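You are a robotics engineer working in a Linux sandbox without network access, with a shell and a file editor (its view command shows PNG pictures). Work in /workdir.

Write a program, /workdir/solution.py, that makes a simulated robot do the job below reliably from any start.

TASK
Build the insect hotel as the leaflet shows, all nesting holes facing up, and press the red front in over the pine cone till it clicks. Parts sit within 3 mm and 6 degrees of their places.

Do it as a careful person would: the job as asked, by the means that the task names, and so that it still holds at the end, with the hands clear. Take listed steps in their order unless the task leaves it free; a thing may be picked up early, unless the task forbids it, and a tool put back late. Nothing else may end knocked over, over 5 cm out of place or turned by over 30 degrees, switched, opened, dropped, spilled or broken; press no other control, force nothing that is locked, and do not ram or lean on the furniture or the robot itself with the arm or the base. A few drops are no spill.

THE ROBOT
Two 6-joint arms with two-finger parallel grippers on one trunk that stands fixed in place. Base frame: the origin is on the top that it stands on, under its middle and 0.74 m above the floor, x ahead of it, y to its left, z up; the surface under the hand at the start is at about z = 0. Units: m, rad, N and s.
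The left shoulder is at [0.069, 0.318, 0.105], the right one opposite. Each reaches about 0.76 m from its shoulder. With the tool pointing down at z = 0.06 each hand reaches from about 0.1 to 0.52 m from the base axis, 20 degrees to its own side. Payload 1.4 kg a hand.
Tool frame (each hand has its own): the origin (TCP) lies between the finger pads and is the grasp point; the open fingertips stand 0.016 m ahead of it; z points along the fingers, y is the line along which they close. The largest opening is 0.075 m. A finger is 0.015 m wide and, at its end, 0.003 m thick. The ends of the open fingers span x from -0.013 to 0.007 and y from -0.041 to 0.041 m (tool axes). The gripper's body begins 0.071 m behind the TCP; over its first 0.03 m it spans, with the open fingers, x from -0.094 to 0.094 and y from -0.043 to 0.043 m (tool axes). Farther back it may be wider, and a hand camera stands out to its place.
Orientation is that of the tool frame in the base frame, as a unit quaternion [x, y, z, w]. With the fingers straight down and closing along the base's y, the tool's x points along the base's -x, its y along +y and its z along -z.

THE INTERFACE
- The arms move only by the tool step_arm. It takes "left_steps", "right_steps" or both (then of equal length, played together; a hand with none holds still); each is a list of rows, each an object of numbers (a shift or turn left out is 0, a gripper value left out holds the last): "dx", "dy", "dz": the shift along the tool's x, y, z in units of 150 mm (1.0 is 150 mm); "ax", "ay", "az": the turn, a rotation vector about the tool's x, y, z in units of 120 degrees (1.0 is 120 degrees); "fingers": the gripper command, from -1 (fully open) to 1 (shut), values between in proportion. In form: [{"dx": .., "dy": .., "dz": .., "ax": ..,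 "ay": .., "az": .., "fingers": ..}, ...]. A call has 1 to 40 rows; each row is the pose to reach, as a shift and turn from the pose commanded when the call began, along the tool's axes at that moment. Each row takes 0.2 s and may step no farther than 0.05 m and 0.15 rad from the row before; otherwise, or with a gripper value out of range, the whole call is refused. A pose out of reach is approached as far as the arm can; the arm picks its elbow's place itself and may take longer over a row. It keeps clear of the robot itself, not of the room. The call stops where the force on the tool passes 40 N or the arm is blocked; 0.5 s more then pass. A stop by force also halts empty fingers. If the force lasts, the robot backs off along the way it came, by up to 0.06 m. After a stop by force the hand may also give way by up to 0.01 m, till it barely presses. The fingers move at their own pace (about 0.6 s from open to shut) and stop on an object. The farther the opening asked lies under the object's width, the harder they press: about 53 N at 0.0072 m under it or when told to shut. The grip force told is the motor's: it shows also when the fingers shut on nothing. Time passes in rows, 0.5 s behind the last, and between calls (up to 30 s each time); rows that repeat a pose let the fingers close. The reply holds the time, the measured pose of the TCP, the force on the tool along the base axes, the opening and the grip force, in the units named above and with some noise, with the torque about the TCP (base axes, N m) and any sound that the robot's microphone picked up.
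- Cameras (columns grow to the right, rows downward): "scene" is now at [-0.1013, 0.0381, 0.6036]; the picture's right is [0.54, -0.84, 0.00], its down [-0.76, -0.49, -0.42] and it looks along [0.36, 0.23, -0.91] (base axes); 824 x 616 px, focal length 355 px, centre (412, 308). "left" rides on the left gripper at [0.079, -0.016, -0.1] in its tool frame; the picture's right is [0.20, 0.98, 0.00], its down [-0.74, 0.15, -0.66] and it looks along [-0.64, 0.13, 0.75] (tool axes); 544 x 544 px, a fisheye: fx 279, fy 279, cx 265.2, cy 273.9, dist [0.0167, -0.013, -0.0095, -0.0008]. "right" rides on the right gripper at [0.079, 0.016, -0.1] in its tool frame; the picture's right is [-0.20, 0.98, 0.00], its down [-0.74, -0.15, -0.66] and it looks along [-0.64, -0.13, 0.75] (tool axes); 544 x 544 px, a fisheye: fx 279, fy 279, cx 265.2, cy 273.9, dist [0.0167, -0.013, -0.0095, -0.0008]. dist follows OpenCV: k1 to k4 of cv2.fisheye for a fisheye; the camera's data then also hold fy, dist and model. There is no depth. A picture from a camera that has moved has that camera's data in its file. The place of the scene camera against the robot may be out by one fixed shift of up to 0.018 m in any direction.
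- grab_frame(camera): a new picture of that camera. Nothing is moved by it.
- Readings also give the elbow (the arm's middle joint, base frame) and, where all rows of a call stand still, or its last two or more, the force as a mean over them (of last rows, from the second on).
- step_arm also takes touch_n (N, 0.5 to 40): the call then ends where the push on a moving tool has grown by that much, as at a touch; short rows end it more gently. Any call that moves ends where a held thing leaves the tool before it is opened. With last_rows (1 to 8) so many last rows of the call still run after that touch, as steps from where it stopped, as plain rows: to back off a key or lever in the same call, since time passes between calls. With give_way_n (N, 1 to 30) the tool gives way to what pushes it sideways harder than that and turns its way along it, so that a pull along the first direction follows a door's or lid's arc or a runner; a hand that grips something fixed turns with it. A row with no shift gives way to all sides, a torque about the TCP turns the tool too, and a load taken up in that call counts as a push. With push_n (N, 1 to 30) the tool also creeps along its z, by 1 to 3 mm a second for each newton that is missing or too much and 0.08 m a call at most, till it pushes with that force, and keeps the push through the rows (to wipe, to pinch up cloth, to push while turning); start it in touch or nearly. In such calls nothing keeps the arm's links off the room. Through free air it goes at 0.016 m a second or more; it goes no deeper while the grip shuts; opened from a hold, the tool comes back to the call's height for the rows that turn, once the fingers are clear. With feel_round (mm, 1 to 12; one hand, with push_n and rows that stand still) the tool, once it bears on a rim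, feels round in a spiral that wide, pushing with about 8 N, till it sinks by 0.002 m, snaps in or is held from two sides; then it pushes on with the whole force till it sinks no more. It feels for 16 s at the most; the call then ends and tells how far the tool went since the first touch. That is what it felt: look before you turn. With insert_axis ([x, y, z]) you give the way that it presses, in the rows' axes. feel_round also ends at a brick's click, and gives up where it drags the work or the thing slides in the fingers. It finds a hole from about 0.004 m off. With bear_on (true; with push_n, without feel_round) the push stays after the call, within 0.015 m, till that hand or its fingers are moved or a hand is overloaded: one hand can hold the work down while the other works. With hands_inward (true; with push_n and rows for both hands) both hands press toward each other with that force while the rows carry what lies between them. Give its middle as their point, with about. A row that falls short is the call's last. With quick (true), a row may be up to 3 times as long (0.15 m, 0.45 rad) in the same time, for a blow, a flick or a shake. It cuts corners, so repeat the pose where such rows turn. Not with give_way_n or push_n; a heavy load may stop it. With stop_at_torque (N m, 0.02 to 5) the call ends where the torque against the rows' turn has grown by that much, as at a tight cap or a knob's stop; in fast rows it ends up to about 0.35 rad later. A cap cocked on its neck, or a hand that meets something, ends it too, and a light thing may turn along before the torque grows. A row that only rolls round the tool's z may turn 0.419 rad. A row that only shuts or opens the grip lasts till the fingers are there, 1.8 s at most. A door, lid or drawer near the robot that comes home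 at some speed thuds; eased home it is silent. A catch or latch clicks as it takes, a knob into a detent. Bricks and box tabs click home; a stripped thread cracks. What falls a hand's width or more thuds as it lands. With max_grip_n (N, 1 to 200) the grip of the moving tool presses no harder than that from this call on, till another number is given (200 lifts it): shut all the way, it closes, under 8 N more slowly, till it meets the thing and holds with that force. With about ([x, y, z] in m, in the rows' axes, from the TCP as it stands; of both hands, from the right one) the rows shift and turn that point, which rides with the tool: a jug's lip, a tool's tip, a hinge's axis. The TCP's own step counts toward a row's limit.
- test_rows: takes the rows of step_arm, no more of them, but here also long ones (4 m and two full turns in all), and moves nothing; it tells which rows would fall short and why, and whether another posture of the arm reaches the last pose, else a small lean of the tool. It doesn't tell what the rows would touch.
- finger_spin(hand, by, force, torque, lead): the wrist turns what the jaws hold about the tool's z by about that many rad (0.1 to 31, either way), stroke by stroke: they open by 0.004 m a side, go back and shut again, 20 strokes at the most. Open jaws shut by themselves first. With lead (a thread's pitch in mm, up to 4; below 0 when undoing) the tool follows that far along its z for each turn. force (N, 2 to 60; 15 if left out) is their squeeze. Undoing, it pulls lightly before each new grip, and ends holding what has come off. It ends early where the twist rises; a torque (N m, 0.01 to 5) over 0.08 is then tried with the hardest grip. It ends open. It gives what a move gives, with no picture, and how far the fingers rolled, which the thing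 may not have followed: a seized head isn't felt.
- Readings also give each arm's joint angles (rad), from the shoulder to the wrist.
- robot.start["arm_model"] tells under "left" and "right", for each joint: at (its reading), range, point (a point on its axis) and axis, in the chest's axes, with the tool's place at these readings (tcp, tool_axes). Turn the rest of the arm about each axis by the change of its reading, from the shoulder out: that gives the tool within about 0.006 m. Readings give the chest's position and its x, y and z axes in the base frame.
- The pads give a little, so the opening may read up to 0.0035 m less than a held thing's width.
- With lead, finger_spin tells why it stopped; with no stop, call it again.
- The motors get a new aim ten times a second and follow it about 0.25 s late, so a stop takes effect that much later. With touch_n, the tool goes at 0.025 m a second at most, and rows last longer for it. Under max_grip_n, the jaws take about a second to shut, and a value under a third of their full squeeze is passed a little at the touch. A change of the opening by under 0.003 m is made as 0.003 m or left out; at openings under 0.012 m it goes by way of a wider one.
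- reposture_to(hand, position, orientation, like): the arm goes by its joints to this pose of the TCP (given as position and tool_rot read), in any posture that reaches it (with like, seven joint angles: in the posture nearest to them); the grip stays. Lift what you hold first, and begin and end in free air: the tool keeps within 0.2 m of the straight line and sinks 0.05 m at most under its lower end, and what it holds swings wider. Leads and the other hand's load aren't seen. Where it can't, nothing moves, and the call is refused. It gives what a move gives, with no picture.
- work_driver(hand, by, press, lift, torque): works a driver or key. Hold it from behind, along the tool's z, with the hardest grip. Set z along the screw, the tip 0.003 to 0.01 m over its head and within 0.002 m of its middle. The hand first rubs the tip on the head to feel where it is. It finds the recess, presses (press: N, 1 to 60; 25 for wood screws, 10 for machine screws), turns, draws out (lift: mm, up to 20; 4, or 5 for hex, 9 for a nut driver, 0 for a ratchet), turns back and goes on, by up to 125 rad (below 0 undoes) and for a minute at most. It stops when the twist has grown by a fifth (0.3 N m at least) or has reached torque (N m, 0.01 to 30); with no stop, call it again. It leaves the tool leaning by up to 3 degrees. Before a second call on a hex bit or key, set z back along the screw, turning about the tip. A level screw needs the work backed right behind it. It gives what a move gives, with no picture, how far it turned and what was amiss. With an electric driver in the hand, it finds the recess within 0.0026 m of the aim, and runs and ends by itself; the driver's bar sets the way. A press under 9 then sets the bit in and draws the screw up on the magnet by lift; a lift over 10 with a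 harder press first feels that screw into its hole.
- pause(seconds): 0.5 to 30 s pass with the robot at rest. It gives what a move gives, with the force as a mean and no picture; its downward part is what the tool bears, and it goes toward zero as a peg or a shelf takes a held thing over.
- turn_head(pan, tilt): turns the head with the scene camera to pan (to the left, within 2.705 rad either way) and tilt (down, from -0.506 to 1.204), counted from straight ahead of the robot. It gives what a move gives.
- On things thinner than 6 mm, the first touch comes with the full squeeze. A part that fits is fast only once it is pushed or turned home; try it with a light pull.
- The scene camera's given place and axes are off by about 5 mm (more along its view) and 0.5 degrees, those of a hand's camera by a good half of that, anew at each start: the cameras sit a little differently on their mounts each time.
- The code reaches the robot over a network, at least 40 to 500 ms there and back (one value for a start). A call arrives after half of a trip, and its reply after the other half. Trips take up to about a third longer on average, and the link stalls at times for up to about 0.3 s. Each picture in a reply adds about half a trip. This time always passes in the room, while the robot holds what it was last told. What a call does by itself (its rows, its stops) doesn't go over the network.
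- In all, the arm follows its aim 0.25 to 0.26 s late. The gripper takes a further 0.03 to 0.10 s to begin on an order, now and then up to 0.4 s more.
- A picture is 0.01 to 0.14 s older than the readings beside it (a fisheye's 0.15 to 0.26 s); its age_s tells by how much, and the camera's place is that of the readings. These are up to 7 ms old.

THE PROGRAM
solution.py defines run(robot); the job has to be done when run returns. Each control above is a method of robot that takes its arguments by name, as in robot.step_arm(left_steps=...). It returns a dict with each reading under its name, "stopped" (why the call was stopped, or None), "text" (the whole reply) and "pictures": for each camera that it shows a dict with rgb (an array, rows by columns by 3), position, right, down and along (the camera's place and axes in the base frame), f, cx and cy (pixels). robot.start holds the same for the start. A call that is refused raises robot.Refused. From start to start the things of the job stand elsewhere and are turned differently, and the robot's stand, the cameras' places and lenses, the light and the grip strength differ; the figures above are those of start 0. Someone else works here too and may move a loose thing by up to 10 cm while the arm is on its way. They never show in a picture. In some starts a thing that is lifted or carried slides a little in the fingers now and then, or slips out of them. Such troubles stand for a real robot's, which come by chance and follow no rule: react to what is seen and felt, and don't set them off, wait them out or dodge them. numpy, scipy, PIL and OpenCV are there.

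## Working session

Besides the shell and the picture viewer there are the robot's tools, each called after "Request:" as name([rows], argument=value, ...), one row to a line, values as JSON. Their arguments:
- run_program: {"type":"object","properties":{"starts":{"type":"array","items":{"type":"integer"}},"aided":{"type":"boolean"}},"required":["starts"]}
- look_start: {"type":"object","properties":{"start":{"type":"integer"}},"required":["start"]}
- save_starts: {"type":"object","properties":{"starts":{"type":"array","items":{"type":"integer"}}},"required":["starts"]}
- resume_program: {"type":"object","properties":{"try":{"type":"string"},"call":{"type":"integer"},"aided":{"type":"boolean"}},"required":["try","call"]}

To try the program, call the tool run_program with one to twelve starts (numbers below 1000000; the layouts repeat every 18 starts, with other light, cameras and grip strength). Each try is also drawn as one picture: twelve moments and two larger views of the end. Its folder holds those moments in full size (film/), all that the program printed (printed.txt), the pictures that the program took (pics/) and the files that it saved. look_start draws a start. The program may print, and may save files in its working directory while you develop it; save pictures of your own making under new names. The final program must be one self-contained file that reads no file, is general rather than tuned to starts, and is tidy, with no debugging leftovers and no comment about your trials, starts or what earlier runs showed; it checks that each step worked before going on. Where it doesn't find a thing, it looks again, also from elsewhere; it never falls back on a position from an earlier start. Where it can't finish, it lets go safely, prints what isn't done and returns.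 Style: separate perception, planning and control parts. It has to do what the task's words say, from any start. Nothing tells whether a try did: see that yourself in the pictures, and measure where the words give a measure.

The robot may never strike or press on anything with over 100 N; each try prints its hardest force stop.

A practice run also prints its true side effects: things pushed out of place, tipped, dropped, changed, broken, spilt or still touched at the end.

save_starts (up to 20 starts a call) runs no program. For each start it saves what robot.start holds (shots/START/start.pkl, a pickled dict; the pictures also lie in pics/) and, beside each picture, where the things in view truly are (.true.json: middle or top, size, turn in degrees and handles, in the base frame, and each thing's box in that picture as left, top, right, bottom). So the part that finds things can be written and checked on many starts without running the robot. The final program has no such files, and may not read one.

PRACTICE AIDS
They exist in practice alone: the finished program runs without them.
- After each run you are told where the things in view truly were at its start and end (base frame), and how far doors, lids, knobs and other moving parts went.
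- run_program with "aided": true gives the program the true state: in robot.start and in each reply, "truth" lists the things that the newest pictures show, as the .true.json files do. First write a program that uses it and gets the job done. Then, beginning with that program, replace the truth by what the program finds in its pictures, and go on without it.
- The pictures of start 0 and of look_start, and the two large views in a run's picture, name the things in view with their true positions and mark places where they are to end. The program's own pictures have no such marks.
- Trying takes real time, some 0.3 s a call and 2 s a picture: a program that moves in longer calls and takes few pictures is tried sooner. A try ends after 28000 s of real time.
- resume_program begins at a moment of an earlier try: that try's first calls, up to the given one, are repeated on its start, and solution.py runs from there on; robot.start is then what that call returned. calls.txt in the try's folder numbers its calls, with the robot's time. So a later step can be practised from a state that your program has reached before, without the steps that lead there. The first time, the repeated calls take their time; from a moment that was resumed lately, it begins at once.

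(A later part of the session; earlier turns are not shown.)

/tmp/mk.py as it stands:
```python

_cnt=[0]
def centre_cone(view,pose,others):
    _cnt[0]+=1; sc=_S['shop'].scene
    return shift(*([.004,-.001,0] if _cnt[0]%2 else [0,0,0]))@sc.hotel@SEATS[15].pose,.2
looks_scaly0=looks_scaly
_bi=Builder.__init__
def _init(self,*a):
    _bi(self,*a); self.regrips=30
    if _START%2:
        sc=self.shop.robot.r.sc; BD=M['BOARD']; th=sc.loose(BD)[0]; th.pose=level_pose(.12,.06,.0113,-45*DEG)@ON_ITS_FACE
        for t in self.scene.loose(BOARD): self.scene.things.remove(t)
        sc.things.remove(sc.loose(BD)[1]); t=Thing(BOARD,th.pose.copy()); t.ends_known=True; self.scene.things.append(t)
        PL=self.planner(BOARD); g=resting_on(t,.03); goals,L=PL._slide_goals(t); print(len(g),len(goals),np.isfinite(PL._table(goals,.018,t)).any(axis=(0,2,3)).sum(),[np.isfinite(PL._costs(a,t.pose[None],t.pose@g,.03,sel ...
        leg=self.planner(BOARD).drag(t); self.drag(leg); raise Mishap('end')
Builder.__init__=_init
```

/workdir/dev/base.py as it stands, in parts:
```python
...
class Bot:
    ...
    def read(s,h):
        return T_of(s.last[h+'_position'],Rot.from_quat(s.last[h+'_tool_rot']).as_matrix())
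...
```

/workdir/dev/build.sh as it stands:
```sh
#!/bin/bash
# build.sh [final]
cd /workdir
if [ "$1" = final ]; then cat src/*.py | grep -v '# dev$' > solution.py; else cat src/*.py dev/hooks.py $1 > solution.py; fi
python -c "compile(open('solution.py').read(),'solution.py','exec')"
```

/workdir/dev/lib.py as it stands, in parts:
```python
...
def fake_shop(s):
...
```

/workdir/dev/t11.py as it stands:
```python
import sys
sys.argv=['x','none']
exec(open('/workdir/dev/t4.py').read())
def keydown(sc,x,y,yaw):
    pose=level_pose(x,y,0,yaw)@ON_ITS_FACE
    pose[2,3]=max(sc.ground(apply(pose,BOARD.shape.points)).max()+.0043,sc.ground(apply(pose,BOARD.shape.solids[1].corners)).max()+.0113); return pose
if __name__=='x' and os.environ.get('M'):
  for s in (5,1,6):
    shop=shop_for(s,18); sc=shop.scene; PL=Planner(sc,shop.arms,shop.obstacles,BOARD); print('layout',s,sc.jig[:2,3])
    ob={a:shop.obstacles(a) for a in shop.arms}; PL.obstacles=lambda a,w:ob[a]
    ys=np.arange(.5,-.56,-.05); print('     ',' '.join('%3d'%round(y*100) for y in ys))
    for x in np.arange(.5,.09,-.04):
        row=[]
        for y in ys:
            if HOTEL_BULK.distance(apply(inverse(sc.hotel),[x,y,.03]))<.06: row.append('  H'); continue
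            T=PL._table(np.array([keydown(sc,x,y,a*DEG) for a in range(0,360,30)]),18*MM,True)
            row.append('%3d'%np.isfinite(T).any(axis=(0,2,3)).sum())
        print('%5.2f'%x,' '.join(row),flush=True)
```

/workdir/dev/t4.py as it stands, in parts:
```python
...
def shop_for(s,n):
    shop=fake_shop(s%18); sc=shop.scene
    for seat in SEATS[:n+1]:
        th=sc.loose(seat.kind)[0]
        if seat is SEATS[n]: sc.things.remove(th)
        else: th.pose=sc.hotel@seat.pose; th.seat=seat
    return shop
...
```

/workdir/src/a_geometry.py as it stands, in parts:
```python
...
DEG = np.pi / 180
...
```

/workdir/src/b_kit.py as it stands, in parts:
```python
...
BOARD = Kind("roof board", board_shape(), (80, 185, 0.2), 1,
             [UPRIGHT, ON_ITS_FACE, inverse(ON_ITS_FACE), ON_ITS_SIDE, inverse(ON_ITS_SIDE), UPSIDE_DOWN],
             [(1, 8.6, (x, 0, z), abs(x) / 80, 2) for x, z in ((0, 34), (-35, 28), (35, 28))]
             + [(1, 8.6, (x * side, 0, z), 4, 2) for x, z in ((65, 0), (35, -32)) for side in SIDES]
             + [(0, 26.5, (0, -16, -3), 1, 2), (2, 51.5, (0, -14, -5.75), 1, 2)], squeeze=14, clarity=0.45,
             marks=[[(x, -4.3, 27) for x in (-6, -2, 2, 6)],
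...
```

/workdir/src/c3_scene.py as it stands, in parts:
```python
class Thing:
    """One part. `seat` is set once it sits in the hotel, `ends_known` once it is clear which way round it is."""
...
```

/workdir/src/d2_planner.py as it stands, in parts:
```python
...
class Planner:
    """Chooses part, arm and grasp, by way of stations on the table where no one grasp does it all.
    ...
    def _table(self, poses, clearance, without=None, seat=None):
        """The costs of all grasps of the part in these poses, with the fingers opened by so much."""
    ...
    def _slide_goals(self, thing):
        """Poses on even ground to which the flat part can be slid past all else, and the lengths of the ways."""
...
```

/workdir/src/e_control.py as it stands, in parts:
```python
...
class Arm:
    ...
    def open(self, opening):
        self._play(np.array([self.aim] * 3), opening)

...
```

```bash
cd /workdir && cat > /tmp/d.py <<'E'
import sys
exec(open('/workdir/dev/t11.py').read())
for shop in (shop_for(17,18),fake_shop(17)):
    sc=shop.scene; th=Thing(BOARD,keydown(sc,.12,.06,-45*DEG)); sc.things.append(th); PL=Planner(sc,shop.arms,shop.obstacles,BOARD)
    t=time.time(); goals,L=PL._slide_goals(th); print(len(goals),time.time()-t,np.isfinite(PL._table(goals,.018,th)).any(axis=(0,2,3)).sum())
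E
python /tmp/d.py; grep -a "thing\|hotel <" /tmp/mock/m_start305/log.txt | cut -c1-100
```

```text
300 1.0659775733947754 16
1 0.8368804454803467 0
   7    1 hotel <294.4 20.1 0.0 yaw-0.0 lean0.0,0.0>
  62   41   thing red front <409.4 320.0 17.3 yaw-0.2 lean-0.3,-0.3> True
  62   41   thing roof board <399.9 -270.5 50.4 yaw-0.2 lean-0.3,0.2> False
  62   41   thing roof board <399.8 -335.5 50.6 yaw0.0 lean-0.1,0.3> False
  62   41   thing nesting brick <225.3 -304.1 45.2 yaw67.2 lean0.3,0.1> True
  62   41   thing long divider <399.5 -205.3 37.3 yaw-0.2 lean0.0,0.4> True
  62   41   thing short divider <399.7 -144.8 37.1 yaw179.8 lean-0.0,-0.2> True
  62   41   thing reed bundle <384.2 190.6 46.7 yaw11.7 lean-0.3,0.1> True
  62   41   thing bamboo tube <152.1 304.1 34.7 yaw-3.0 lean0.1,-0.1> True
  62   42   thing bamboo tube <148.7 37.8 34.2 yaw12.7 lean0.0,0.3> True
  62   42   thing bamboo tube <479.9 252.7 46.7 yaw9.5 lean-1.8,-1.1> True
  62   42   thing bamboo tube <352.3 308.5 48.1 yaw12.8 lean-0.4,-0.7> True
  62   42   thing bamboo tube <217.0 413.1 46.2 yaw7.3 lean-0.4,0.1> True
  62   42   thing bamboo tube <149.3 374.4 34.6 yaw5.1 lean-0.7,-0.3> True
  62   42   thing bamboo tube <304.1 369.1 46.7 yaw15.3 lean-0.6,-0.0> True
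  62   43   thing bamboo tube <304.3 250.6 46.5 yaw0.8 lean-0.5,-0.2> True
  62   43   thing drilled block <150.9 -211.4 33.9 yaw111.6 lean-0.5,0.2> True
  62   43   thing drilled block <281.5 -146.9 45.9 yaw6.7 lean-0.1,-0.2> True
  62   43   thing drilled block <157.0 -65.2 34.4 yaw67.8 lean-0.5,0.4> True
  62   43   thing pine cone <463.4 167.5 31.8 yaw0.0 lean-0.1,-0.1> False
    th=leg.thing; p0=th.pose
AttributeError: 'NoneType' object has no attribute 'thing'
```

```bash
cd /workdir && sed -i 's/^        sc.things.remove(sc.loose(BD)\[1\])/        sc.things[:]=[x for x in sc.things if x is th or x.position[0]>.2]; self.scene.things[:]=[x for x in self.scene.things if x.position[0]>.2]\n        sc.things.remove(sc.loose(BD)[1])/' /tmp/mk.py; timeout 550 python dev/mock.py 305 dev/x14.py /tmp/mk.py 2>&1 | head -3;  tail -14 /tmp/mock/m_start305/log.txt | grep -v HIT | cut -c1-200; grep -a "closely\|at grasp\|dragged" /tmp/mock/m_start305/log.txt| cut -c1-200
```

```text
32 300 15 [np.int64(5), np.int64(3)] [-0.  0. -0.] [0.29 0.02 0.  ] [array([ 0., -0., -0.]), array([-0.,  0., -0.])]
Stopped: end. Not put in: roof board.
mock 305 calls 77 cpu 53 bad [(0, 196), (1, 249), (2, 166), (3, 172), (4, 215), (5, 220), (6, 196), (7, 191), (8, 102), (9, 126), (10, 151), (11, 379), (12, 209), (13, 297), (14, 299), (15, 165), (16, 305), (17, 337), (18, 352)] mishaps 0 hits 22
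  72   50   dragged [-0.0 0.0 -7.0 0.0 0.0 -0.0] [0, 0, 0]
  73   50   dragged [-0.0 0.0 -7.0 0.0 0.0 -0.0] [0, 0, 0]
  73   50 forget roof board <103.4 25.0 4.3 yaw-58.9 lean-58.9,-31.1 LYING>
  76   50 DRAG from <120.0 60.0 11.3 yaw-45.0 lean-45.0,-45.0 LYING> to <103.4 25.0 11.3 yaw-58.9 lean-58.9,-31.1 LYING> believed <103.4 25.0 4.3 yaw-58.9 lean-58.9,-31.1 LYING> 
  76   50 GIVEN UP end
  77   50 end cpu 53.8 MB 307
  65   50 closely roof board <119.6 60.2 11.2 yaw-45.0 lean-45.0,-45.0 LYING> 0.96 1 27 153 [-0.4 0.2 -0.1 -1.2 -3.4 -0.1] 25
  68   50 at grasp [-0.04 -0.03 -0.00] 
  69   50   dragged [-0.0 -0.0 -7.0 -0.1 0.1 0.8] [0, 0, 0]
  70   50   dragged [0.7 -0.4 -7.1 -1.4 -3.7 0.3] [0, 0, 0]
  71   50   dragged [0.0 -0.0 -7.0 -0.2 -0.0 -0.0] [0, 0, 0]
  72   50   dragged [-0.0 0.0 -7.0 0.0 0.0 -0.0] [0, 0, 0]
  73   50   dragged [-0.0 0.0 -7.0 0.0 0.0 -0.0] [0, 0, 0]
```

```bash
cd /workdir && bash dev/build.sh dev/x14.py && cp -r src bak/src_run044
```

```text
(no output)
```

Request:
run_program(starts=[300,301,302,303,304,305,306,307,308,309], aided=true)

```text
start 300: the program ran to its end; ended at 613 s after 239 calls; force stops 0; side effects: none; picture: runs/044_start300/film.png
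truly, at the start (base frame, m): short divider middle [0.4, -0.045, 0.038], turned 0.0 degrees; long divider middle [0.4, -0.105, 0.038], turned 0.0 degrees; bamboo tube middle [0.153, 0.438, 0.034], turned 31.0 degrees; bamboo tube middle [0.273, 0.572, 0.012], turned 179.0 degrees; bamboo tube middle [0.174, 0.153, 0.034], turned 171.0 degrees; bamboo tube middle [0.197, 0.04, 0.034], turned 42.0 degrees; bamboo tube middle [0.336, 0.507, 0.046], turned 7.0 degrees; bamboo tube middle [0.433, 0.564, 0.012], turned 0.0 degrees; bamboo tube middle [0.341, 0.365, 0.046], turned 38.0 degrees; bamboo tube middle [0.305, 0.29, 0.046], turned -100.0 degrees; drilled block middle [0.177, -0.079, 0.039], turned 111.0 degrees; drilled block middle [0.153, 0.085, 0.034], turned -179.0 degrees; drilled block middle [0.279, -0.054, 0.046], turned 166.0 degrees; nesting brick middle [0.146, -0.257, 0.025], turned 79.0 degrees; reed bundle middle [0.385, 0.29, 0.046], turned -90.0 degrees; pine cone middle [0.454, 0.256, 0.033], turned -126.0 degrees
truly, at the end (base frame, m): short divider middle [0.4, -0.045, 0.038], turned 0.0 degrees; long divider middle [0.4, -0.105, 0.038], turned 0.0 degrees; bamboo tube middle [0.174, 0.153, 0.034], turned 171.0 degrees; bamboo tube middle [0.197, 0.04, 0.034], turned 42.0 degrees; bamboo tube middle [0.336, 0.507, 0.046], turned 7.0 degrees; bamboo tube middle [0.433, 0.564, 0.012], turned 0.0 degrees; bamboo tube middle [0.341, 0.365, 0.046], turned 38.0 degrees; bamboo tube middle [0.305, 0.29, 0.046], turned -100.0 degrees; drilled block middle [0.177, -0.079, 0.039], turned 111.0 degrees; drilled block middle [0.153, 0.085, 0.034], turned -179.0 degrees; drilled block middle [0.279, -0.054, 0.046], turned 166.0 degrees; nesting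 brick middle [0.146, -0.257, 0.025], turned 79.0 degrees; reed bundle middle [0.385, 0.29, 0.046], turned -90.0 degrees; pine cone middle [0.391, 0.12, 0.041], turned -77.0 degrees; roof board middle [0.4, -0.174, 0.052], turned 0.0 degrees; roof board middle [0.4, -0.239, 0.052], turned 0.0 degrees

start 301: the program ran to its end; ended at 681 s after 210 calls; force stops 0; side effects: none; picture: runs/044_start301/film.png
truly, at the start (base frame, m): short divider middle [0.4, 0.055, 0.038], turned 0.0 degrees; long divider middle [0.4, -0.005, 0.038], turned 0.0 degrees; bamboo tube middle [0.168, 0.614, 0.034], turned 31.0 degrees; bamboo tube middle [0.177, 0.527, 0.034], turned 51.0 degrees; bamboo tube middle [0.173, 0.425, 0.034], turned 93.0 degrees; bamboo tube middle [0.187, 0.182, 0.034], turned 163.0 degrees; bamboo tube middle [0.35, 0.52, 0.046], turned -119.0 degrees; bamboo tube middle [0.486, 0.493, 0.046], turned -33.0 degrees; bamboo tube middle [0.305, 0.45, 0.046], turned -150.0 degrees; bamboo tube middle [0.305, 0.39, 0.046], turned -100.0 degrees; drilled block middle [0.156, -0.055, 0.034], turned -44.0 degrees; drilled block middle [0.181, 0.031, 0.034], turned 52.0 degrees; drilled block middle [0.247, 0.051, 0.046], turned -134.0 degrees; nesting brick middle [0.272, -0.168, 0.046], turned -167.0 degrees; reed bundle middle [0.389, 0.406, 0.046], turned -154.0 degrees; pine cone middle [0.458, 0.395, 0.033], turned -90.0 degrees
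truly, at the end (base frame, m): short divider middle [0.4, 0.055, 0.038], turned 0.0 degrees; long divider middle [0.4, -0.005, 0.038], turned 0.0 degrees; bamboo tube middle [0.168, 0.614, 0.034], turned 31.0 degrees; bamboo tube middle [0.177, 0.527, 0.034], turned 51.0 degrees; bamboo tube middle [0.173, 0.425, 0.034], turned 93.0 degrees; bamboo tube middle [0.187, 0.182, 0.034], turned 163.0 degrees; bamboo tube middle [0.35, 0.52, 0.046], turned -119.0 degrees; bamboo tube middle [0.486, 0.493, 0.046], turned -33.0 degrees; bamboo tube middle [0.305, 0.45, 0.046], turned -150.0 degrees; bamboo tube middle [0.305, 0.39, 0.046], turned -100.0 degrees; drilled block middle [0.156, -0.055, 0.034], turned -44.0 degrees; drilled block middle [0.181, 0.031, 0.034], turned 52.0 degrees; drilled block middle [0.25, 0.05, 0.046], turned -137.0 degrees; nesting brick middle [0.272, -0.168, 0.046], turned -167.0 degrees; reed bundle middle [0.389, 0.406, 0.046], turned -154.0 degrees; pine cone middle [0.458, 0.395, 0.033], turned -90.0 degrees

start 302: the program ran to its end; ended at 874 s after 292 calls; force stops 0; side effects: none; picture: runs/044_start302/film.png
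truly, at the start (base frame, m): short divider middle [0.4, -0.145, 0.038], turned 0.0 degrees; long divider middle [0.4, -0.205, 0.038], turned 0.0 degrees; bamboo tube middle [0.168, 0.341, 0.034], turned -52.0 degrees; bamboo tube middle [0.217, 0.408, 0.046], turned 146.0 degrees; bamboo tube middle [0.179, 0.031, 0.034], turned -179.0 degrees; bamboo tube middle [0.186, 0.189, 0.034], turned -173.0 degrees; bamboo tube middle [0.305, 0.37, 0.046], turned 110.0 degrees; bamboo tube middle [0.292, 0.459, 0.012], turned 2.0 degrees; bamboo tube middle [0.354, 0.271, 0.046], turned 11.0 degrees; bamboo tube middle [0.305, 0.19, 0.046], turned -100.0 degrees; drilled block middle [0.283, -0.253, 0.046], turned -176.0 degrees; drilled block middle [0.16, 0.112, 0.034], turned -136.0 degrees; drilled block middle [0.177, -0.131, 0.034], turned -48.0 degrees; nesting brick middle [0.261, -0.354, 0.046], turned -174.0 degrees; reed bundle middle [0.385, 0.19, 0.046], turned -90.0 degrees; pine cone middle [0.448, 0.189, 0.033], turned 158.0 degrees
truly, at the end (base frame, m): short divider middle [0.4, -0.145, 0.038], turned 0.0 degrees; long divider middle [0.4, -0.205, 0.038], turned 0.0 degrees; bamboo tube middle [0.168, 0.341, 0.034], turned -52.0 degrees; bamboo tube middle [0.217, 0.408, 0.046], turned 146.0 degrees; bamboo tube middle [0.179, 0.031, 0.034], turned -179.0 degrees; bamboo tube middle [0.186, 0.189, 0.034], turned -173.0 degrees; bamboo tube middle [0.305, 0.37, 0.046], turned 110.0 degrees; bamboo tube middle [0.292, 0.459, 0.012], turned 2.0 degrees; bamboo tube middle [0.354, 0.271, 0.046], turned 11.0 degrees; bamboo tube middle [0.305, 0.19, 0.046], turned -100.0 degrees; drilled block middle [0.283, -0.253, 0.046], turned -177.0 degrees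; drilled block middle [0.16, 0.112, 0.034], turned -136.0 degrees; drilled block middle [0.177, -0.131, 0.034], turned -48.0 degrees; nesting brick middle [0.261, -0.354, 0.046], turned -174.0 degrees; reed bundle middle [0.385, 0.19, 0.046], turned -90.0 degrees; pine cone middle [0.39, 0.021, 0.041], turned -129.0 degrees

start 303: the program ran to its end; ended at 554 s after 149 calls; force stops 0; side effects: none; picture: runs/044_start303/film.png
truly, at the start (base frame, m): short divider middle [0.4, -0.145, 0.038], turned 0.0 degrees; long divider middle [0.4, -0.205, 0.038], turned 0.0 degrees; bamboo tube middle [0.224, 0.41, 0.046], turned 102.0 degrees; bamboo tube middle [0.174, 0.315, 0.012], turned -83.0 degrees; bamboo tube middle [0.151, 0.213, 0.034], turned 89.0 degrees; bamboo tube middle [0.185, 0.142, 0.034], turned 49.0 degrees; bamboo tube middle [0.305, 0.37, 0.046], turned 110.0 degrees; bamboo tube middle [0.305, 0.31, 0.046], turned 160.0 degrees; bamboo tube middle [0.305, 0.25, 0.046], turned -150.0 degrees; bamboo tube middle [0.305, 0.19, 0.046], turned -100.0 degrees; drilled block middle [0.179, -0.215, 0.039], turned 53.0 degrees; drilled block middle [0.165, -0.075, 0.034], turned -128.0 degrees; drilled block middle [0.271, -0.196, 0.046], turned -145.0 degrees; nesting brick middle [0.173, -0.283, 0.034], turned -89.0 degrees; reed bundle middle [0.385, 0.19, 0.046], turned -90.0 degrees; pine cone middle [0.458, 0.195, 0.033], turned -90.0 degrees
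truly, at the end (base frame, m): short divider middle [0.4, -0.145, 0.038], turned 0.0 degrees; long divider middle [0.4, -0.205, 0.038], turned 0.0 degrees; bamboo tube middle [0.224, 0.41, 0.046], turned 102.0 degrees; bamboo tube middle [0.174, 0.315, 0.012], turned -83.0 degrees; bamboo tube middle [0.151, 0.213, 0.034], turned 89.0 degrees; bamboo tube middle [0.185, 0.142, 0.034], turned 49.0 degrees; bamboo tube middle [0.305, 0.37, 0.046], turned 110.0 degrees; bamboo tube middle [0.305, 0.31, 0.046], turned 160.0 degrees; bamboo tube middle [0.305, 0.25, 0.046], turned -150.0 degrees; bamboo tube middle [0.305, 0.19, 0.046], turned -100.0 degrees; drilled block middle [0.179, -0.215, 0.039], turned 53.0 degrees; drilled block middle [0.173, -0.081, 0.034], turned -120.0 degrees; drilled block middle [0.271, -0.196, 0.046], turned -145.0 degrees; nesting brick middle [0.173, -0.283, 0.034], turned -89.0 degrees; reed bundle middle [0.385, 0.19, 0.046], turned -90.0 degrees; pine cone middle [0.458, 0.195, 0.033], turned -90.0 degrees

start 304: the program ran to its end; ended at 707 s after 215 calls; force stops 0; side effects: none; picture: runs/044_start304/film.png
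truly, at the start (base frame, m): short divider middle [0.4, -0.195, 0.038], turned 0.0 degrees; long divider middle [0.4, -0.255, 0.038], turned 0.0 degrees; bamboo tube middle [0.191, 0.255, 0.034], turned -8.0 degrees; bamboo tube middle [0.194, 0.311, 0.034], turned 28.0 degrees; bamboo tube middle [0.186, 0.048, 0.034], turned 33.0 degrees; bamboo tube middle [0.16, 0.151, 0.012], turned -77.0 degrees; bamboo tube middle [0.331, 0.414, 0.012], turned 4.0 degrees; bamboo tube middle [0.305, 0.26, 0.046], turned 160.0 degrees; bamboo tube middle [0.35, 0.198, 0.046], turned 31.0 degrees; bamboo tube middle [0.305, 0.14, 0.046], turned -100.0 degrees; drilled block middle [0.171, -0.232, 0.034], turned -154.0 degrees; drilled block middle [0.158, -0.173, 0.012], turned 111.0 degrees; drilled block middle [0.252, -0.31, 0.046], turned -90.0 degrees; nesting brick middle [0.271, -0.443, 0.044], turned 117.0 degrees; reed bundle middle [0.383, 0.119, 0.046], turned 79.0 degrees; pine cone middle [0.461, 0.124, 0.033], turned 60.0 degrees
truly, at the end (base frame, m): short divider middle [0.4, -0.195, 0.038], turned 0.0 degrees; long divider middle [0.4, -0.255, 0.038], turned 0.0 degrees; bamboo tube middle [0.191, 0.255, 0.034], turned -8.0 degrees; bamboo tube middle [0.194, 0.311, 0.034], turned 28.0 degrees; bamboo tube middle [0.186, 0.048, 0.034], turned 33.0 degrees; bamboo tube middle [0.16, 0.151, 0.012], turned -77.0 degrees; bamboo tube middle [0.331, 0.414, 0.012], turned 4.0 degrees; bamboo tube middle [0.305, 0.26, 0.046], turned 160.0 degrees; bamboo tube middle [0.35, 0.198, 0.046], turned 31.0 degrees; bamboo tube middle [0.305, 0.14, 0.046], turned -100.0 degrees; drilled block middle [0.171, -0.232, 0.034], turned -154.0 degrees; drilled block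 middle [0.158, -0.173, 0.012], turned 111.0 degrees; drilled block middle [0.252, -0.31, 0.046], turned -90.0 degrees; nesting brick middle [0.271, -0.443, 0.044], turned 117.0 degrees; reed bundle middle [0.383, 0.119, 0.046], turned 79.0 degrees; pine cone middle [0.394, -0.029, 0.041], turned 149.0 degrees

start 305: the program ran to its end; ended at 482 s after 143 calls; force stops 0; side effects: none; picture: runs/044_start305/film.png
truly, at the start (base frame, m): short divider middle [0.4, -0.145, 0.038], turned 0.0 degrees; long divider middle [0.4, -0.205, 0.038], turned 0.0 degrees; bamboo tube middle [0.217, 0.414, 0.046], turned 28.0 degrees; bamboo tube middle [0.149, 0.038, 0.034], turned -76.0 degrees; bamboo tube middle [0.152, 0.304, 0.034], turned 122.0 degrees; bamboo tube middle [0.305, 0.37, 0.046], turned 110.0 degrees; bamboo tube middle [0.353, 0.309, 0.046], turned -16.0 degrees; bamboo tube middle [0.305, 0.25, 0.046], turned -150.0 degrees; bamboo tube middle [0.48, 0.252, 0.046], turned -99.0 degrees; drilled block middle [0.151, -0.212, 0.034], turned 22.0 degrees; drilled block middle [0.157, -0.066, 0.034], turned 158.0 degrees; drilled block middle [0.282, -0.147, 0.046], turned 96.0 degrees; nesting brick middle [0.227, -0.304, 0.046], turned -22.0 degrees; reed bundle middle [0.385, 0.19, 0.046], turned -90.0 degrees; pine cone middle [0.465, 0.168, 0.033], turned -97.0 degrees; roof board middle [0.4, -0.274, 0.052], turned 0.0 degrees
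truly, at the end (base frame, m): short divider middle [0.4, -0.145, 0.038], turned 0.0 degrees; long divider middle [0.4, -0.205, 0.038], turned 0.0 degrees; bamboo tube middle [0.217, 0.414, 0.046], turned 28.0 degrees; bamboo tube middle [0.148, 0.375, 0.034], turned 70.0 degrees; bamboo tube middle [0.149, 0.038, 0.034], turned -76.0 degrees; bamboo tube middle [0.152, 0.304, 0.034], turned 122.0 degrees; bamboo tube middle [0.305, 0.37, 0.046], turned 110.0 degrees; bamboo tube middle [0.353, 0.309, 0.046], turned -16.0 degrees; bamboo tube middle [0.305, 0.25, 0.046], turned -150.0 degrees; bamboo tube middle [0.48, 0.252, 0.046], turned -99.0 degrees; drilled block middle [0.151, -0.212, 0.034], turned 22.0 degrees; drilled block middle [0.177, -0.034, 0.034], turned 140.0 degrees; drilled block middle [0.282, -0.147, 0.046], turned 96.0 degrees; nesting brick middle [0.227, -0.304, 0.046], turned -22.0 degrees; reed bundle middle [0.385, 0.19, 0.046], turned -90.0 degrees; pine cone middle [0.465, 0.168, 0.033], turned -97.0 degrees

start 306: the program ran to its end; ended at 671 s after 242 calls; force stops 0; side effects: none; picture: runs/044_start306/film.png
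truly, at the start (base frame, m): short divider middle [0.35, 0.105, 0.038], turned 0.0 degrees; long divider middle [0.35, 0.045, 0.038], turned 0.0 degrees; bamboo tube middle [0.161, 0.562, 0.046], turned -135.0 degrees; bamboo tube middle [0.102, 0.595, 0.034], turned -171.0 degrees; bamboo tube middle [0.122, 0.463, 0.034], turned 95.0 degrees; bamboo tube middle [0.146, 0.385, 0.034], turned -48.0 degrees; bamboo tube middle [0.3, 0.649, 0.046], turned -177.0 degrees; bamboo tube middle [0.375, 0.716, 0.012], turned 179.0 degrees; bamboo tube middle [0.255, 0.5, 0.046], turned -150.0 degrees; bamboo tube middle [0.255, 0.44, 0.046], turned -100.0 degrees; drilled block middle [0.136, 0.174, 0.034], turned 155.0 degrees; drilled block middle [0.109, 0.046, 0.034], turned 7.0 degrees; drilled block middle [0.202, -0.01, 0.046], turned -90.0 degrees; nesting brick middle [0.134, -0.141, 0.034], turned 88.0 degrees; reed bundle middle [0.335, 0.44, 0.046], turned -90.0 degrees; pine cone middle [0.408, 0.445, 0.033], turned -90.0 degrees
truly, at the end (base frame, m): short divider middle [0.35, 0.105, 0.038], turned 0.0 degrees; long divider middle [0.35, 0.045, 0.038], turned 0.0 degrees; bamboo tube middle [0.161, 0.562, 0.046], turned -135.0 degrees; bamboo tube middle [0.102, 0.595, 0.034], turned -171.0 degrees; bamboo tube middle [0.146, 0.385, 0.034], turned -48.0 degrees; bamboo tube middle [0.255, 0.5, 0.046], turned -150.0 degrees; bamboo tube middle [0.255, 0.44, 0.046], turned -100.0 degrees; drilled block middle [0.136, 0.174, 0.034], turned 155.0 degrees; drilled block middle [0.109, 0.046, 0.034], turned 7.0 degrees; drilled block middle [0.202, -0.01, 0.046], turned -90.0 degrees; nesting brick middle [0.134, -0.141, 0.034], turned 88.0 degrees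; reed bundle middle [0.361, 0.377, 0.046], turned -89.0 degrees; pine cone middle [0.341, 0.27, 0.041], turned -49.0 degrees; roof board middle [0.35, -0.028, 0.051], turned 0.0 degrees; roof board middle [0.35, -0.089, 0.052], turned 0.0 degrees; gable front middle [0.366, 0.57, 0.024], turned -90.0 degrees

start 307: the program ran to its end; ended at 911 s after 278 calls; force stops 0; side effects: none; picture: runs/044_start307/film.png
truly, at the start (base frame, m): short divider middle [0.4, 0.055, 0.038], turned 0.0 degrees; long divider middle [0.4, -0.005, 0.038], turned 0.0 degrees; bamboo tube middle [0.164, 0.567, 0.034], turned 38.0 degrees; bamboo tube middle [0.233, 0.613, 0.046], turned 91.0 degrees; bamboo tube middle [0.164, 0.478, 0.012], turned 90.0 degrees; bamboo tube middle [0.17, 0.422, 0.012], turned -88.0 degrees; bamboo tube middle [0.342, 0.611, 0.046], turned -37.0 degrees; bamboo tube middle [0.533, 0.525, 0.012], turned 90.0 degrees; bamboo tube middle [0.305, 0.45, 0.046], turned -150.0 degrees; bamboo tube middle [0.288, 0.082, 0.046], turned 119.0 degrees; drilled block middle [0.145, 0.121, 0.034], turned -174.0 degrees; drilled block middle [0.176, 0.2, 0.034], turned -41.0 degrees; drilled block middle [0.158, -0.019, 0.034], turned -170.0 degrees; nesting brick middle [0.244, -0.166, 0.046], turned 66.0 degrees; reed bundle middle [0.367, 0.363, 0.046], turned -137.0 degrees; pine cone middle [0.444, 0.356, 0.033], turned -112.0 degrees
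truly, at the end (base frame, m): short divider middle [0.4, 0.055, 0.038], turned 0.0 degrees; long divider middle [0.4, -0.005, 0.038], turned 0.0 degrees; bamboo tube middle [0.164, 0.567, 0.034], turned 38.0 degrees; bamboo tube middle [0.233, 0.613, 0.046], turned 91.0 degrees; bamboo tube middle [0.164, 0.478, 0.012], turned 90.0 degrees; bamboo tube middle [0.17, 0.422, 0.012], turned -88.0 degrees; bamboo tube middle [0.342, 0.611, 0.046], turned -37.0 degrees; bamboo tube middle [0.533, 0.525, 0.012], turned 90.0 degrees; bamboo tube middle [0.305, 0.45, 0.046], turned -150.0 degrees; bamboo tube middle [0.288, 0.082, 0.046], turned 119.0 degrees; drilled block middle [0.144, 0.122, 0.034], turned -175.0 degrees; drilled block middle [0.176, 0.2, 0.034], turned -41.0 degrees; drilled block middle [0.18, -0.035, 0.018], turned 180.0 degrees; nesting brick middle [0.244, -0.166, 0.046], turned 66.0 degrees; reed bundle middle [0.367, 0.363, 0.046], turned -136.0 degrees; pine cone middle [0.444, 0.356, 0.033], turned -112.0 degrees

start 308: the program ran to its end; ended at 909 s after 272 calls; force stops 0; side effects: none; picture: runs/044_start308/film.png
truly, at the start (base frame, m): short divider middle [0.4, -0.145, 0.038], turned 0.0 degrees; long divider middle [0.4, -0.205, 0.038], turned 0.0 degrees; bamboo tube middle [0.257, 0.412, 0.046], turned 51.0 degrees; bamboo tube middle [0.189, 0.415, 0.034], turned -8.0 degrees; bamboo tube middle [0.174, 0.2, 0.034], turned 145.0 degrees; bamboo tube middle [0.173, 0.28, 0.034], turned 15.0 degrees; bamboo tube middle [0.489, 0.289, 0.046], turned 45.0 degrees; bamboo tube middle [0.305, 0.31, 0.046], turned 160.0 degrees; bamboo tube middle [0.401, 0.256, 0.046], turned 26.0 degrees; bamboo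 tube middle [0.305, 0.19, 0.046], turned -100.0 degrees; drilled block middle [0.163, -0.123, 0.034], turned 162.0 degrees; drilled block middle [0.162, -0.026, 0.034], turned 11.0 degrees; drilled block middle [0.188, -0.197, 0.034], turned -26.0 degrees; nesting brick middle [0.218, -0.398, 0.042], turned 86.0 degrees; reed bundle middle [0.379, 0.158, 0.046], turned -77.0 degrees; pine cone middle [0.458, 0.195, 0.033], turned -90.0 degrees
truly, at the end (base frame, m): short divider middle [0.4, -0.145, 0.038], turned 0.0 degrees; long divider middle [0.4, -0.205, 0.038], turned 0.0 degrees; bamboo tube middle [0.257, 0.412, 0.046], turned 51.0 degrees; bamboo tube middle [0.189, 0.415, 0.034], turned -8.0 degrees; bamboo tube middle [0.174, 0.2, 0.034], turned 145.0 degrees; bamboo tube middle [0.173, 0.28, 0.034], turned 15.0 degrees; bamboo tube middle [0.489, 0.289, 0.046], turned 45.0 degrees; bamboo tube middle [0.305, 0.31, 0.046], turned 160.0 degrees; bamboo tube middle [0.401, 0.256, 0.046], turned 26.0 degrees; bamboo tube middle [0.305, 0.19, 0.046], turned -100.0 degrees; drilled block middle [0.163, -0.123, 0.034], turned 162.0 degrees; drilled block middle [0.162, -0.026, 0.034], turned 11.0 degrees; drilled block middle [0.188, -0.197, 0.034], turned -26.0 degrees; nesting brick middle [0.218, -0.398, 0.042], turned 87.0 degrees; reed bundle middle [0.379, 0.158, 0.046], turned -77.0 degrees; pine cone middle [0.392, 0.02, 0.041], turned -69.0 degrees

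start 309: the program ran to its end; ended at 693 s after 193 calls; force stops 0; side effects: none; picture: runs/044_start309/film.png
truly, at the start (base frame, m): short divider middle [0.4, -0.145, 0.038], turned 0.0 degrees; long divider middle [0.4, -0.205, 0.038], turned 0.0 degrees; bamboo tube middle [0.164, 0.316, 0.034], turned -5.0 degrees; bamboo tube middle [0.193, 0.013, 0.034], turned -16.0 degrees; bamboo tube middle [0.173, 0.107, 0.034], turned -147.0 degrees; bamboo tube middle [0.375, 0.435, 0.034], turned 80.0 degrees; bamboo tube middle [0.332, 0.417, 0.046], turned -77.0 degrees; bamboo tube middle [0.339, 0.249, 0.046], turned -88.0 degrees; bamboo tube middle [0.305, 0.19, 0.046], turned -100.0 degrees; drilled block middle [0.269, -0.129, 0.046], turned -5.0 degrees; drilled block middle [0.175, -0.068, 0.034], turned -159.0 degrees; drilled block middle [0.172, -0.143, 0.034], turned -96.0 degrees; nesting brick middle [0.215, -0.27, 0.046], turned 56.0 degrees; reed bundle middle [0.385, 0.19, 0.046], turned -90.0 degrees; pine cone middle [0.469, 0.187, 0.033], turned 16.0 degrees; roof board middle [0.4, -0.274, 0.052], turned 0.0 degrees
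truly, at the end (base frame, m): short divider middle [0.4, -0.145, 0.038], turned 0.0 degrees; long divider middle [0.4, -0.205, 0.038], turned 0.0 degrees; bamboo tube middle [0.169, 0.374, 0.034], turned 24.0 degrees; bamboo tube middle [0.164, 0.316, 0.034], turned -5.0 degrees; bamboo tube middle [0.193, 0.01, 0.034], turned -13.0 degrees; bamboo tube middle [0.182, 0.058, 0.012], turned 8.0 degrees; bamboo tube middle [0.375, 0.435, 0.034], turned 80.0 degrees; bamboo tube middle [0.332, 0.417, 0.046], turned -77.0 degrees; bamboo tube middle [0.339, 0.249, 0.046], turned -88.0 degrees; bamboo tube middle [0.305, 0.19, 0.046], turned -100.0 degrees; drilled block middle [0.269, -0.129, 0.046], turned -5.0 degrees; drilled block middle [0.175, -0.068, 0.034], turned -159.0 degrees; drilled block middle [0.172, -0.143, 0.034], turned -96.0 degrees; nesting brick middle [0.215, -0.27, 0.046], turned 56.0 degrees; reed bundle middle [0.385, 0.19, 0.046], turned -90.0 degrees; pine cone middle [0.469, 0.187, 0.033], turned 16.0 degrees
```

```bash
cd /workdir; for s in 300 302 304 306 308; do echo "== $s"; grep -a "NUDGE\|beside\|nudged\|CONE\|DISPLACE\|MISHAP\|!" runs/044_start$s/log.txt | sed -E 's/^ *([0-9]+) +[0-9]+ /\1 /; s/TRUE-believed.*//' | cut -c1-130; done
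```

```text
== 300
123 CONE 0.235 1 [1.80 -0.19] 
123 DISPLACE True
123 NUDGE left from [1.80 -0.19] to [4.5 -0.9] h 3 pitch 31.5
129   beside [0.32 -0.53 0.37] [1.6, -0.7, -0.1] true [2.49 -1.74 0.00] tilt 0
133   nudged [0.02 0.14 0.09] [0.5, -0.1, 0.1] true [4.5 -2.8 0.0] tilt 0
136 CONE 0.216 1 [3.9 -1.0] 
136 NUDGE left from [3.9 -1.0] to [0.29 0.64] h 3 pitch 14.1
144   beside [-0.3 1.3 4.8] [-1.1, 0.3, 1.5] true [3.3 -2.0 0.0] tilt 0
148   nudged [0.67 0.13 0.56] [1.0, -0.2, 0.1] true [1.31 -0.97 0.00] tilt 0
151 CONE 0.225 1 [1.80 -0.29] 
151 DISPLACE True
151 NUDGE left from [1.80 -0.29] to [-2.93 2.73] h 3 pitch 14.1
156   beside [0.50 -0.28 -1.06] [-0.6, 0.1, -0.1] true [1.30 -1.01 0.00] tilt 0
159   nudged [-0.26 -0.89 -0.21] [1.4, -0.7, 0.5] true [-2.70 1.00 0.00] tilt 0
162 CONE 0.241 1 [-2.11 2.20] 
162 NUDGE left from [-2.11 2.20] to [0.00 0.00] h 3 pitch 14.1
170   beside [1.70 0.97 1.57] [-0.5, -0.8, 0.3] true [-0.68 -0.62 0.00] tilt 0
175   nudged [0.01 0.09 0.02] [-0.4, -0.1, 0.1] true [0.32 -1.62 0.00] tilt 0
178 CONE 0.229 0.867 [-0.90 0.50] 
178 DISPLACE True
178 NUDGE left from [-0.90 0.50] to [5.2 -0.2] h 3 pitch 22.3
183   beside [-0.04 -0.26 -0.43] [-0.2, 0.3, 0.5] true [-0.75 -0.54 0.00] tilt 0
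185   nudged [-0.93 -0.10 0.09] [-0.3, -0.5, -0.3] true [4.2 -1.6 0.0] tilt 0
188 CONE 0.209 0.933 [3.9 -0.6] 
188 NUDGE left from [3.9 -0.6] to [-0.00 0.00] h 9 pitch 22.3
193   beside [0.13 0.79 -0.85] [-1.1, 0.0, 0.5] true [3.2 -1.4 0.0] tilt 0
195   nudged [0.66 -0.14 -0.54] [0.1, 0.4, 0.2] true [2.21 -1.41 0.00] tilt 0
198 CONE 0.22 0.967 [2.41 -0.49] 
198 NUDGE left from [2.41 -0.49] to [0.44 0.72] h 3 pitch 14.1
206   beside [0.14 -0.38 2.57] [-0.6, -0.4, -0.4] true [2.33 -1.36 0.00] tilt 0
211   nudged [0.68 -0.06 0.81] [0.5, -0.7, 0.3] true [1.33 -1.36 0.00] tilt 0
214 CONE 0.222 1 [1.80 -0.09] 
214 DISPLACE True
214 NUDGE left from [1.80 -0.09] to [-4.8 0.7] h 9 pitch 22.3
219   beside [0.02 0.80 -0.34] [0.1, -0.2, -0.3] true [1.22 -1.72 0.00] tilt 0
223   nudged [-0.47 -0.25 0.20] [-0.4, 0.3, 0.1] true [-3.8 -1.7 0.0] tilt 0
226 CONE 0.23 1 [-3.00 0.30] 
226 NUDGE left from [-3.00 0.30] to [-0.00 0.00] h 3 pitch 31.5
232   beside [-0.31 -0.15 -0.72] [0.3, -0.2, -0.2] true [-3.5 -1.5 0.0] tilt 0
235   nudged [-0.39 0.61 0.58] [-0.1, 0.2, -0.5] true [-0.55 -1.49 0.00] tilt 0
238 CONE 0.246 1 [-0.29 -0.49] 
== 302
154 CONE 0.247 1 [0.30 0.40] 
154 DISPLACE True
154 NUDGE right from [0.30 0.40] to [4.9 -0.1] h 3 pitch 22.3
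164   beside [-0.36 0.56 0.30] [0.7, 0.2, 0.6] true [2.23 -1.96 0.00] tilt 0
169   nudged [0.90 0.29 1.39] [0.0, 0.4, 1.1] true [5.2 -1.0 0.0] tilt 0
174 CONE 0.237 1 [3.3 0.5] 
174 NUDGE right from [3.3 0.5] to [0.18 -0.55] h 3 pitch 22.3
183   beside [-0.11 -1.27 0.46] [-1.5, -1.2, -0.6] true [3.9 0.1 0.0] tilt 0
186   nudged [0.22 0.34 0.59] [0.6, 1.1, -0.2] true [2.87 -0.88 0.00] tilt 0
191 CONE 0.254 1 [1.80 -0.31] 
191 DISPLACE True
191 NUDGE right from [1.80 -0.31] to [4.6 -0.1] h 3 pitch 31.5
199   beside [-0.34 0.47 -0.11] [-0.2, -0.3, 0.2] true [3.8 -1.6 0.0] tilt 0
202   nudged [0.00 0.01 0.75] [-1.2, -0.8, 0.3] true [4.8 -1.6 0.0] tilt 0
207 CONE 0.25 1 [3.3 0.1] 
207 NUDGE left from [3.3 0.1] to [0.00 0.00] h 9 pitch 22.3
212   beside [-0.31 0.38 0.18] [-0.7, 0.0, 0.2] true [2.19 -1.54 0.00] tilt 0
216   nudged [-0.19 -0.22 0.52] [0.3, -1.3, -0.5] true [1.19 -1.53 0.00] tilt 0
219 CONE 0.252 1 [2.40 0.19] 
219 NUDGE right from [2.40 0.19] to [0.10 -0.41] h 3 pitch 22.3
229   beside [0.84 -0.17 0.70] [0.1, 0.6, -0.5] true [3.7 -1.6 0.0] tilt 0
233   nudged [-0.30 -0.18 0.39] [0.4, 0.1, 0.6] true [1.71 -1.54 0.00] tilt 0
238 CONE 0.251 0.967 [-0.00 -0.30] 
238 DISPLACE True
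238 NUDGE right from [-0.00 -0.30] to [3.8 -1.2] h 3 pitch 22.3
247   beside [-0.26 0.13 1.45] [0.0, 0.0, 0.2] true [1.97 -1.75 0.00] tilt 0
252   nudged [-0.43 -0.05 -1.44] [-0.2, 0.6, -0.4] true [4.0 -1.8 0.0] tilt 0
257 CONE 0.251 1 [1.80 -0.51] 
257 DISPLACE True
257 NUDGE right from [1.80 -0.51] to [-1.4 -4.7] h 3 pitch 14.1
266   beside [-0.06 0.93 0.89] [-0.3, 0.2, 1.1] true [4.1 -1.9 0.0] tilt 0
271   nudged [0.19 0.75 2.17] [0.5, 0.7, 0.1] true [1.1 -5.9 0.0] tilt 0
277 CONE 0.258 1 [-0.9 -3.7] 
277 NUDGE left from [-0.9 -3.7] to [-0.00 0.00] h 3 pitch 22.3
283   beside [-0.04 -0.53 0.58] [0.4, -0.4, 1.0] true [-2.2 -6.5 0.0] tilt 0
287   nudged [0.40 0.61 -0.21] [-0.3, -0.8, -0.4] true [-1.16 -1.54 0.00] tilt 0
290 CONE 0.248 1 [0.30 0.60] 
== 304
107 CONE 0.279 0.967 [-0.58 -1.11] 
107 DISPLACE True
107 NUDGE right from [-0.58 -1.11] to [3.9 -3.6] h 3 pitch 22.3
115   beside [0.60 0.17 1.25] [-0.3, -0.4, 0.5] true [-0.84 -1.83 0.00] tilt 0
120   nudged [0.19 -0.70 1.02] [-0.2, 0.0, -0.2] true [3.2 -3.8 0.0] tilt 0
123 CONE 0.278 1 [3.4 -3.3] 
123 NUDGE right from [3.4 -3.3] to [0.00 0.00] h 3 pitch 22.3
128   beside [0.60 -0.14 0.26] [0.6, -0.2, 0.3] true [2.8 -3.3 0.0] tilt 0
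133   nudged [0.19 0.01 -0.69] [0.5, 0.7, 0.4] true [-0.17 -0.29 0.00] tilt 0
136 CONE 0.29 0.933 [0.30 0.31] 
136 DISPLACE True
136 NUDGE left from [0.30 0.31] to [-3.6 3.1] h 3 pitch 14.1
146   beside [0.67 1.12 -0.21] [0.3, -0.3, 0.3] true [-0.33 0.97 0.00] tilt 0
150   nudged [0.14 -0.18 -0.44] [-1.7, 1.5, -0.2] true [-3.4 3.9 0.0] tilt 0
155 CONE 0.307 1 [-3.03 2.47] 
155 NUDGE right from [-3.03 2.47] to [-0.51 -0.44] h 3 pitch 14.1
163   beside [-0.66 0.00 -1.78] [0.3, 0.0, 0.7] true [-2.79 2.09 0.00] tilt 0
167   nudged [0.79 -0.23 0.29] [-0.2, 0.0, 0.8] true [-0.78 0.10 0.00] tilt 0
170 CONE 0.27 0.967 [-1.20 0.80] 
170 DISPLACE True
170 NUDGE right from [-1.20 0.80] to [4.9 -1.5] h 3 pitch 22.3
175   beside [1.02 0.77 0.44] [-0.9, -0.7, 0.0] true [-0.70 0.15 0.00] tilt 0
180   nudged [-0.81 -0.90 -1.42] [0.8, 0.2, 0.6] true [3.3 -0.8 0.0] tilt 0
183 CONE 0.282 0.9 [3.02 -0.53] 
183 NUDGE left from [3.02 -0.53] to [0.18 0.50] h 3 pitch 22.3
192   beside [0.34 -1.19 2.69] [-0.5, -0.7, 0.0] true [3.2 1.2 0.0] tilt 0
197   nudged [0.03 0.01 1.01] [0.3, -0.8, 0.5] true [1.22 1.19 0.00] tilt 0
201 CONE 0.277 1 [1.21 0.15] 
201 DISPLACE True
201 NUDGE left from [1.21 0.15] to [1.92 2.94] h 3 pitch 22.3
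207   beside [-0.64 -1.47 0.43] [-0.8, 1.0, 0.7] true [0.88 0.11 0.00] tilt 0
210   nudged [-0.42 -0.33 -0.49] [0.6, -0.8, -0.5] true [0.87 1.11 0.00] tilt 0
214 CONE 0.285 0.967 [1.51 0.85] 
== 306
79 MISHAP a part isn't where it was
126 CONE 0.175 0.933 [1.20 -1.40] 
126 DISPLACE True
126 NUDGE left from [1.20 -1.40] to [3.3 -2.5] h 3 pitch 14.1
134   beside [-0.46 -0.29 0.50] [0.5, 0.7, 0.7] true [2.17 -2.27 0.00] tilt 0
139   nudged [0.69 0.29 -0.48] [-0.3, 0.1, -0.2] true [4.2 -3.3 0.0] tilt 0
142 CONE 0.185 0.9 [2.70 -2.19] 
142 NUDGE left from [2.70 -2.19] to [0.00 0.00] h 3 pitch 22.3
150   beside [0.17 -1.66 0.51] [0.2, 1.4, -0.5] true [1.8 -5.0 0.0] tilt 0
154   nudged [0.58 0.33 0.66] [-1.4, 0.6, 0.1] true [-1.15 -2.00 0.00] tilt 0
157 CONE 0.175 0.933 [0.29 0.60] 
157 DISPLACE True
157 NUDGE left from [0.29 0.60] to [3.1 4.2] h 3 pitch 14.1
164   beside [0.9 -1.4 3.7] [0.2, 0.0, -0.2] true [-0.58 0.13 0.00] tilt 0
169   nudged [-0.23 0.78 -0.16] [0.0, -0.5, 1.4] true [2.43 3.12 0.00] tilt 0
172 CONE 0.163 0.8 [3.3 4.0] 
172 NUDGE left from [3.3 4.0] to [0.00 0.00] h 3 pitch 22.3
180   beside [1.43 -0.23 0.96] [-0.1, -0.4, 0.5] true [2.51 2.10 0.00] tilt 0
185   nudged [0.74 0.11 1.10] [0.9, 1.1, 0.7] true [0.50 -0.88 0.00] tilt 0
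188 CONE 0.18 0.933 [0.89 0.80] 
188 DISPLACE True
188 NUDGE left from [0.89 0.80] to [0.5 5.2] h 3 pitch 22.3
194   beside [0.60 -0.09 0.02] [-0.2, 0.6, 0.7] true [0.26 -1.12 0.00] tilt 0
197   nudged [-0.30 -0.33 -0.57] [0.4, -0.8, 1.5] true [0.28 1.88 0.00] tilt 0
200 CONE 0.19 0.933 [0.9 3.9] 
200 NUDGE left from [0.9 3.9] to [0.00 0.00] h 3 pitch 22.3
206   beside [0.67 -0.14 -0.62] [-0.7, 0.4, 0.8] true [0.44 1.25 0.00] tilt 0
211   nudged [-1.12 0.50 -0.41] [-0.2, 0.5, -0.1] true [-0.58 -1.74 0.00] tilt 0
214 CONE 0.19 0.867 [0.29 0.40] 
214 DISPLACE True
214 NUDGE left from [0.29 0.40] to [3.5 -0.4] h 3 pitch 14.1
219   beside [-0.23 0.24 -0.47] [-0.6, -0.2, 0.1] true [1.25 -0.77 0.00] tilt 0
222   nudged [0.45 -0.20 0.32] [-0.7, -0.2, -0.7] true [4.2 -1.8 0.0] tilt 0
225 CONE 0.184 0.967 [3.3 -0.4] 
225 NUDGE left from [3.3 -0.4] to [0.17 0.55] h 3 pitch 22.3
233   beside [-0.13 0.48 2.55] [-0.5, -1.0, -0.1] true [2.73 -1.17 0.00] tilt 0
238   nudged [0.10 0.63 1.02] [-1.4, -0.2, -0.3] true [0.73 -1.16 0.00] tilt 0
241 CONE 0.172 0.9 [0.59 0.29] 
== 308
91   ! left 6 stopped: stopped in row 6 (left hand): the held thing left the tool; the commanded pose is now the measured one
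92 MISHAP the pine cone slipped out of the fingers
135 CONE 0.281 0.967 [1.50 -0.49] 
135 DISPLACE True
135 NUDGE left from [1.50 -0.49] to [3.1 3.4] h 3 pitch 22.3
141   beside [-0.28 -0.66 0.07] [0.0, 0.4, 0.2] true [-0.06 -2.54 0.00] tilt 0
143   nudged [0.32 -0.90 -0.17] [-0.9, -0.4, 0.2] true [2.95 1.45 0.00] tilt 0
146 CONE 0.26 0.967 [3.6 2.9] 
146 NUDGE right from [3.6 2.9] to [-0.00 0.00] h 3 pitch 14.1
156   beside [-0.64 0.51 -2.58] [0.4, 0.2, 1.1] true [5.7 1.4 0.0] tilt 0
160   nudged [-0.48 -0.76 0.42] [1.7, 2.0, 1.1] true [1.71 -1.61 0.00] tilt 0
166 CONE 0.28 0.967 [-0.30 0.00] 
166 DISPLACE True
166 NUDGE right from [-0.30 0.00] to [2.6 -3.6] h 3 pitch 14.1
176   beside [1.81 0.43 3.14] [-0.4, -0.2, 0.8] true [2.06 -1.71 0.00] tilt 0
180   nudged [0.47 -0.48 0.52] [0.8, -0.6, 0.8] true [3.1 -3.7 0.0] tilt 0
185 CONE 0.262 1 [1.51 -2.00] 
185 NUDGE right from [1.51 -2.00] to [0.00 0.00] h 3 pitch 22.3
195   beside [0.85 -0.81 -1.57] [-0.5, 0.2, -0.2] true [1.91 -2.41 0.00] tilt 0
200   nudged [0.15 -0.04 -0.09] [0.1, -0.6, -0.4] true [0.91 -0.40 0.00] tilt 0
205 CONE 0.261 0.967 [-0.30 0.50] 
205 DISPLACE True
205 NUDGE right from [-0.30 0.50] to [3.6 0.0] h 3 pitch 22.3
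215   beside [0.10 -1.37 -2.28] [0.6, 1.6, 0.6] true [2.34 -1.83 0.00] tilt 0
220   nudged [-0.16 0.32 -0.45] [-1.1, 0.2, 0.6] true [7.3 -1.8 0.0] tilt 0
225 CONE 0.247 1 [4.8 0.0] 
225 NUDGE left from [4.8 0.0] to [0.14 0.82] h 9 pitch 22.3
233   beside [0.24 0.13 1.06] [-0.4, 0.3, 0.4] true [4.6 -1.2 0.0] tilt 0
236   nudged [-0.23 0.26 -0.07] [0.0, 0.3, -1.0] true [0.58 -0.14 0.00] tilt 0
239 CONE 0.251 0.967 [1.50 0.41] 
239 DISPLACE True
239 NUDGE right from [1.50 0.41] to [3.8 -3.3] h 3 pitch 22.3
249   beside [0.74 -0.08 -0.32] [-0.1, -0.3, 1.3] true [2.43 -0.02 0.00] tilt 0
254   nudged [-0.11 -0.81 -1.00] [0.5, -0.7, 0.3] true [5.4 -3.0 0.0] tilt 0
257 CONE 0.244 0.967 [3.3 -2.5] 
257 NUDGE left from [3.3 -2.5] to [0.00 0.00] h 3 pitch 14.1
264   beside [-0.43 -0.21 1.01] [1.0, -0.3, -0.2] true [4.6 -1.5 0.0] tilt 0
267   nudged [0.40 -0.76 0.05] [0.8, -0.6, 0.2] true [1.58 0.51 0.00] tilt 0
270 CONE 0.279 0.867 [0.61 -0.29] 
```

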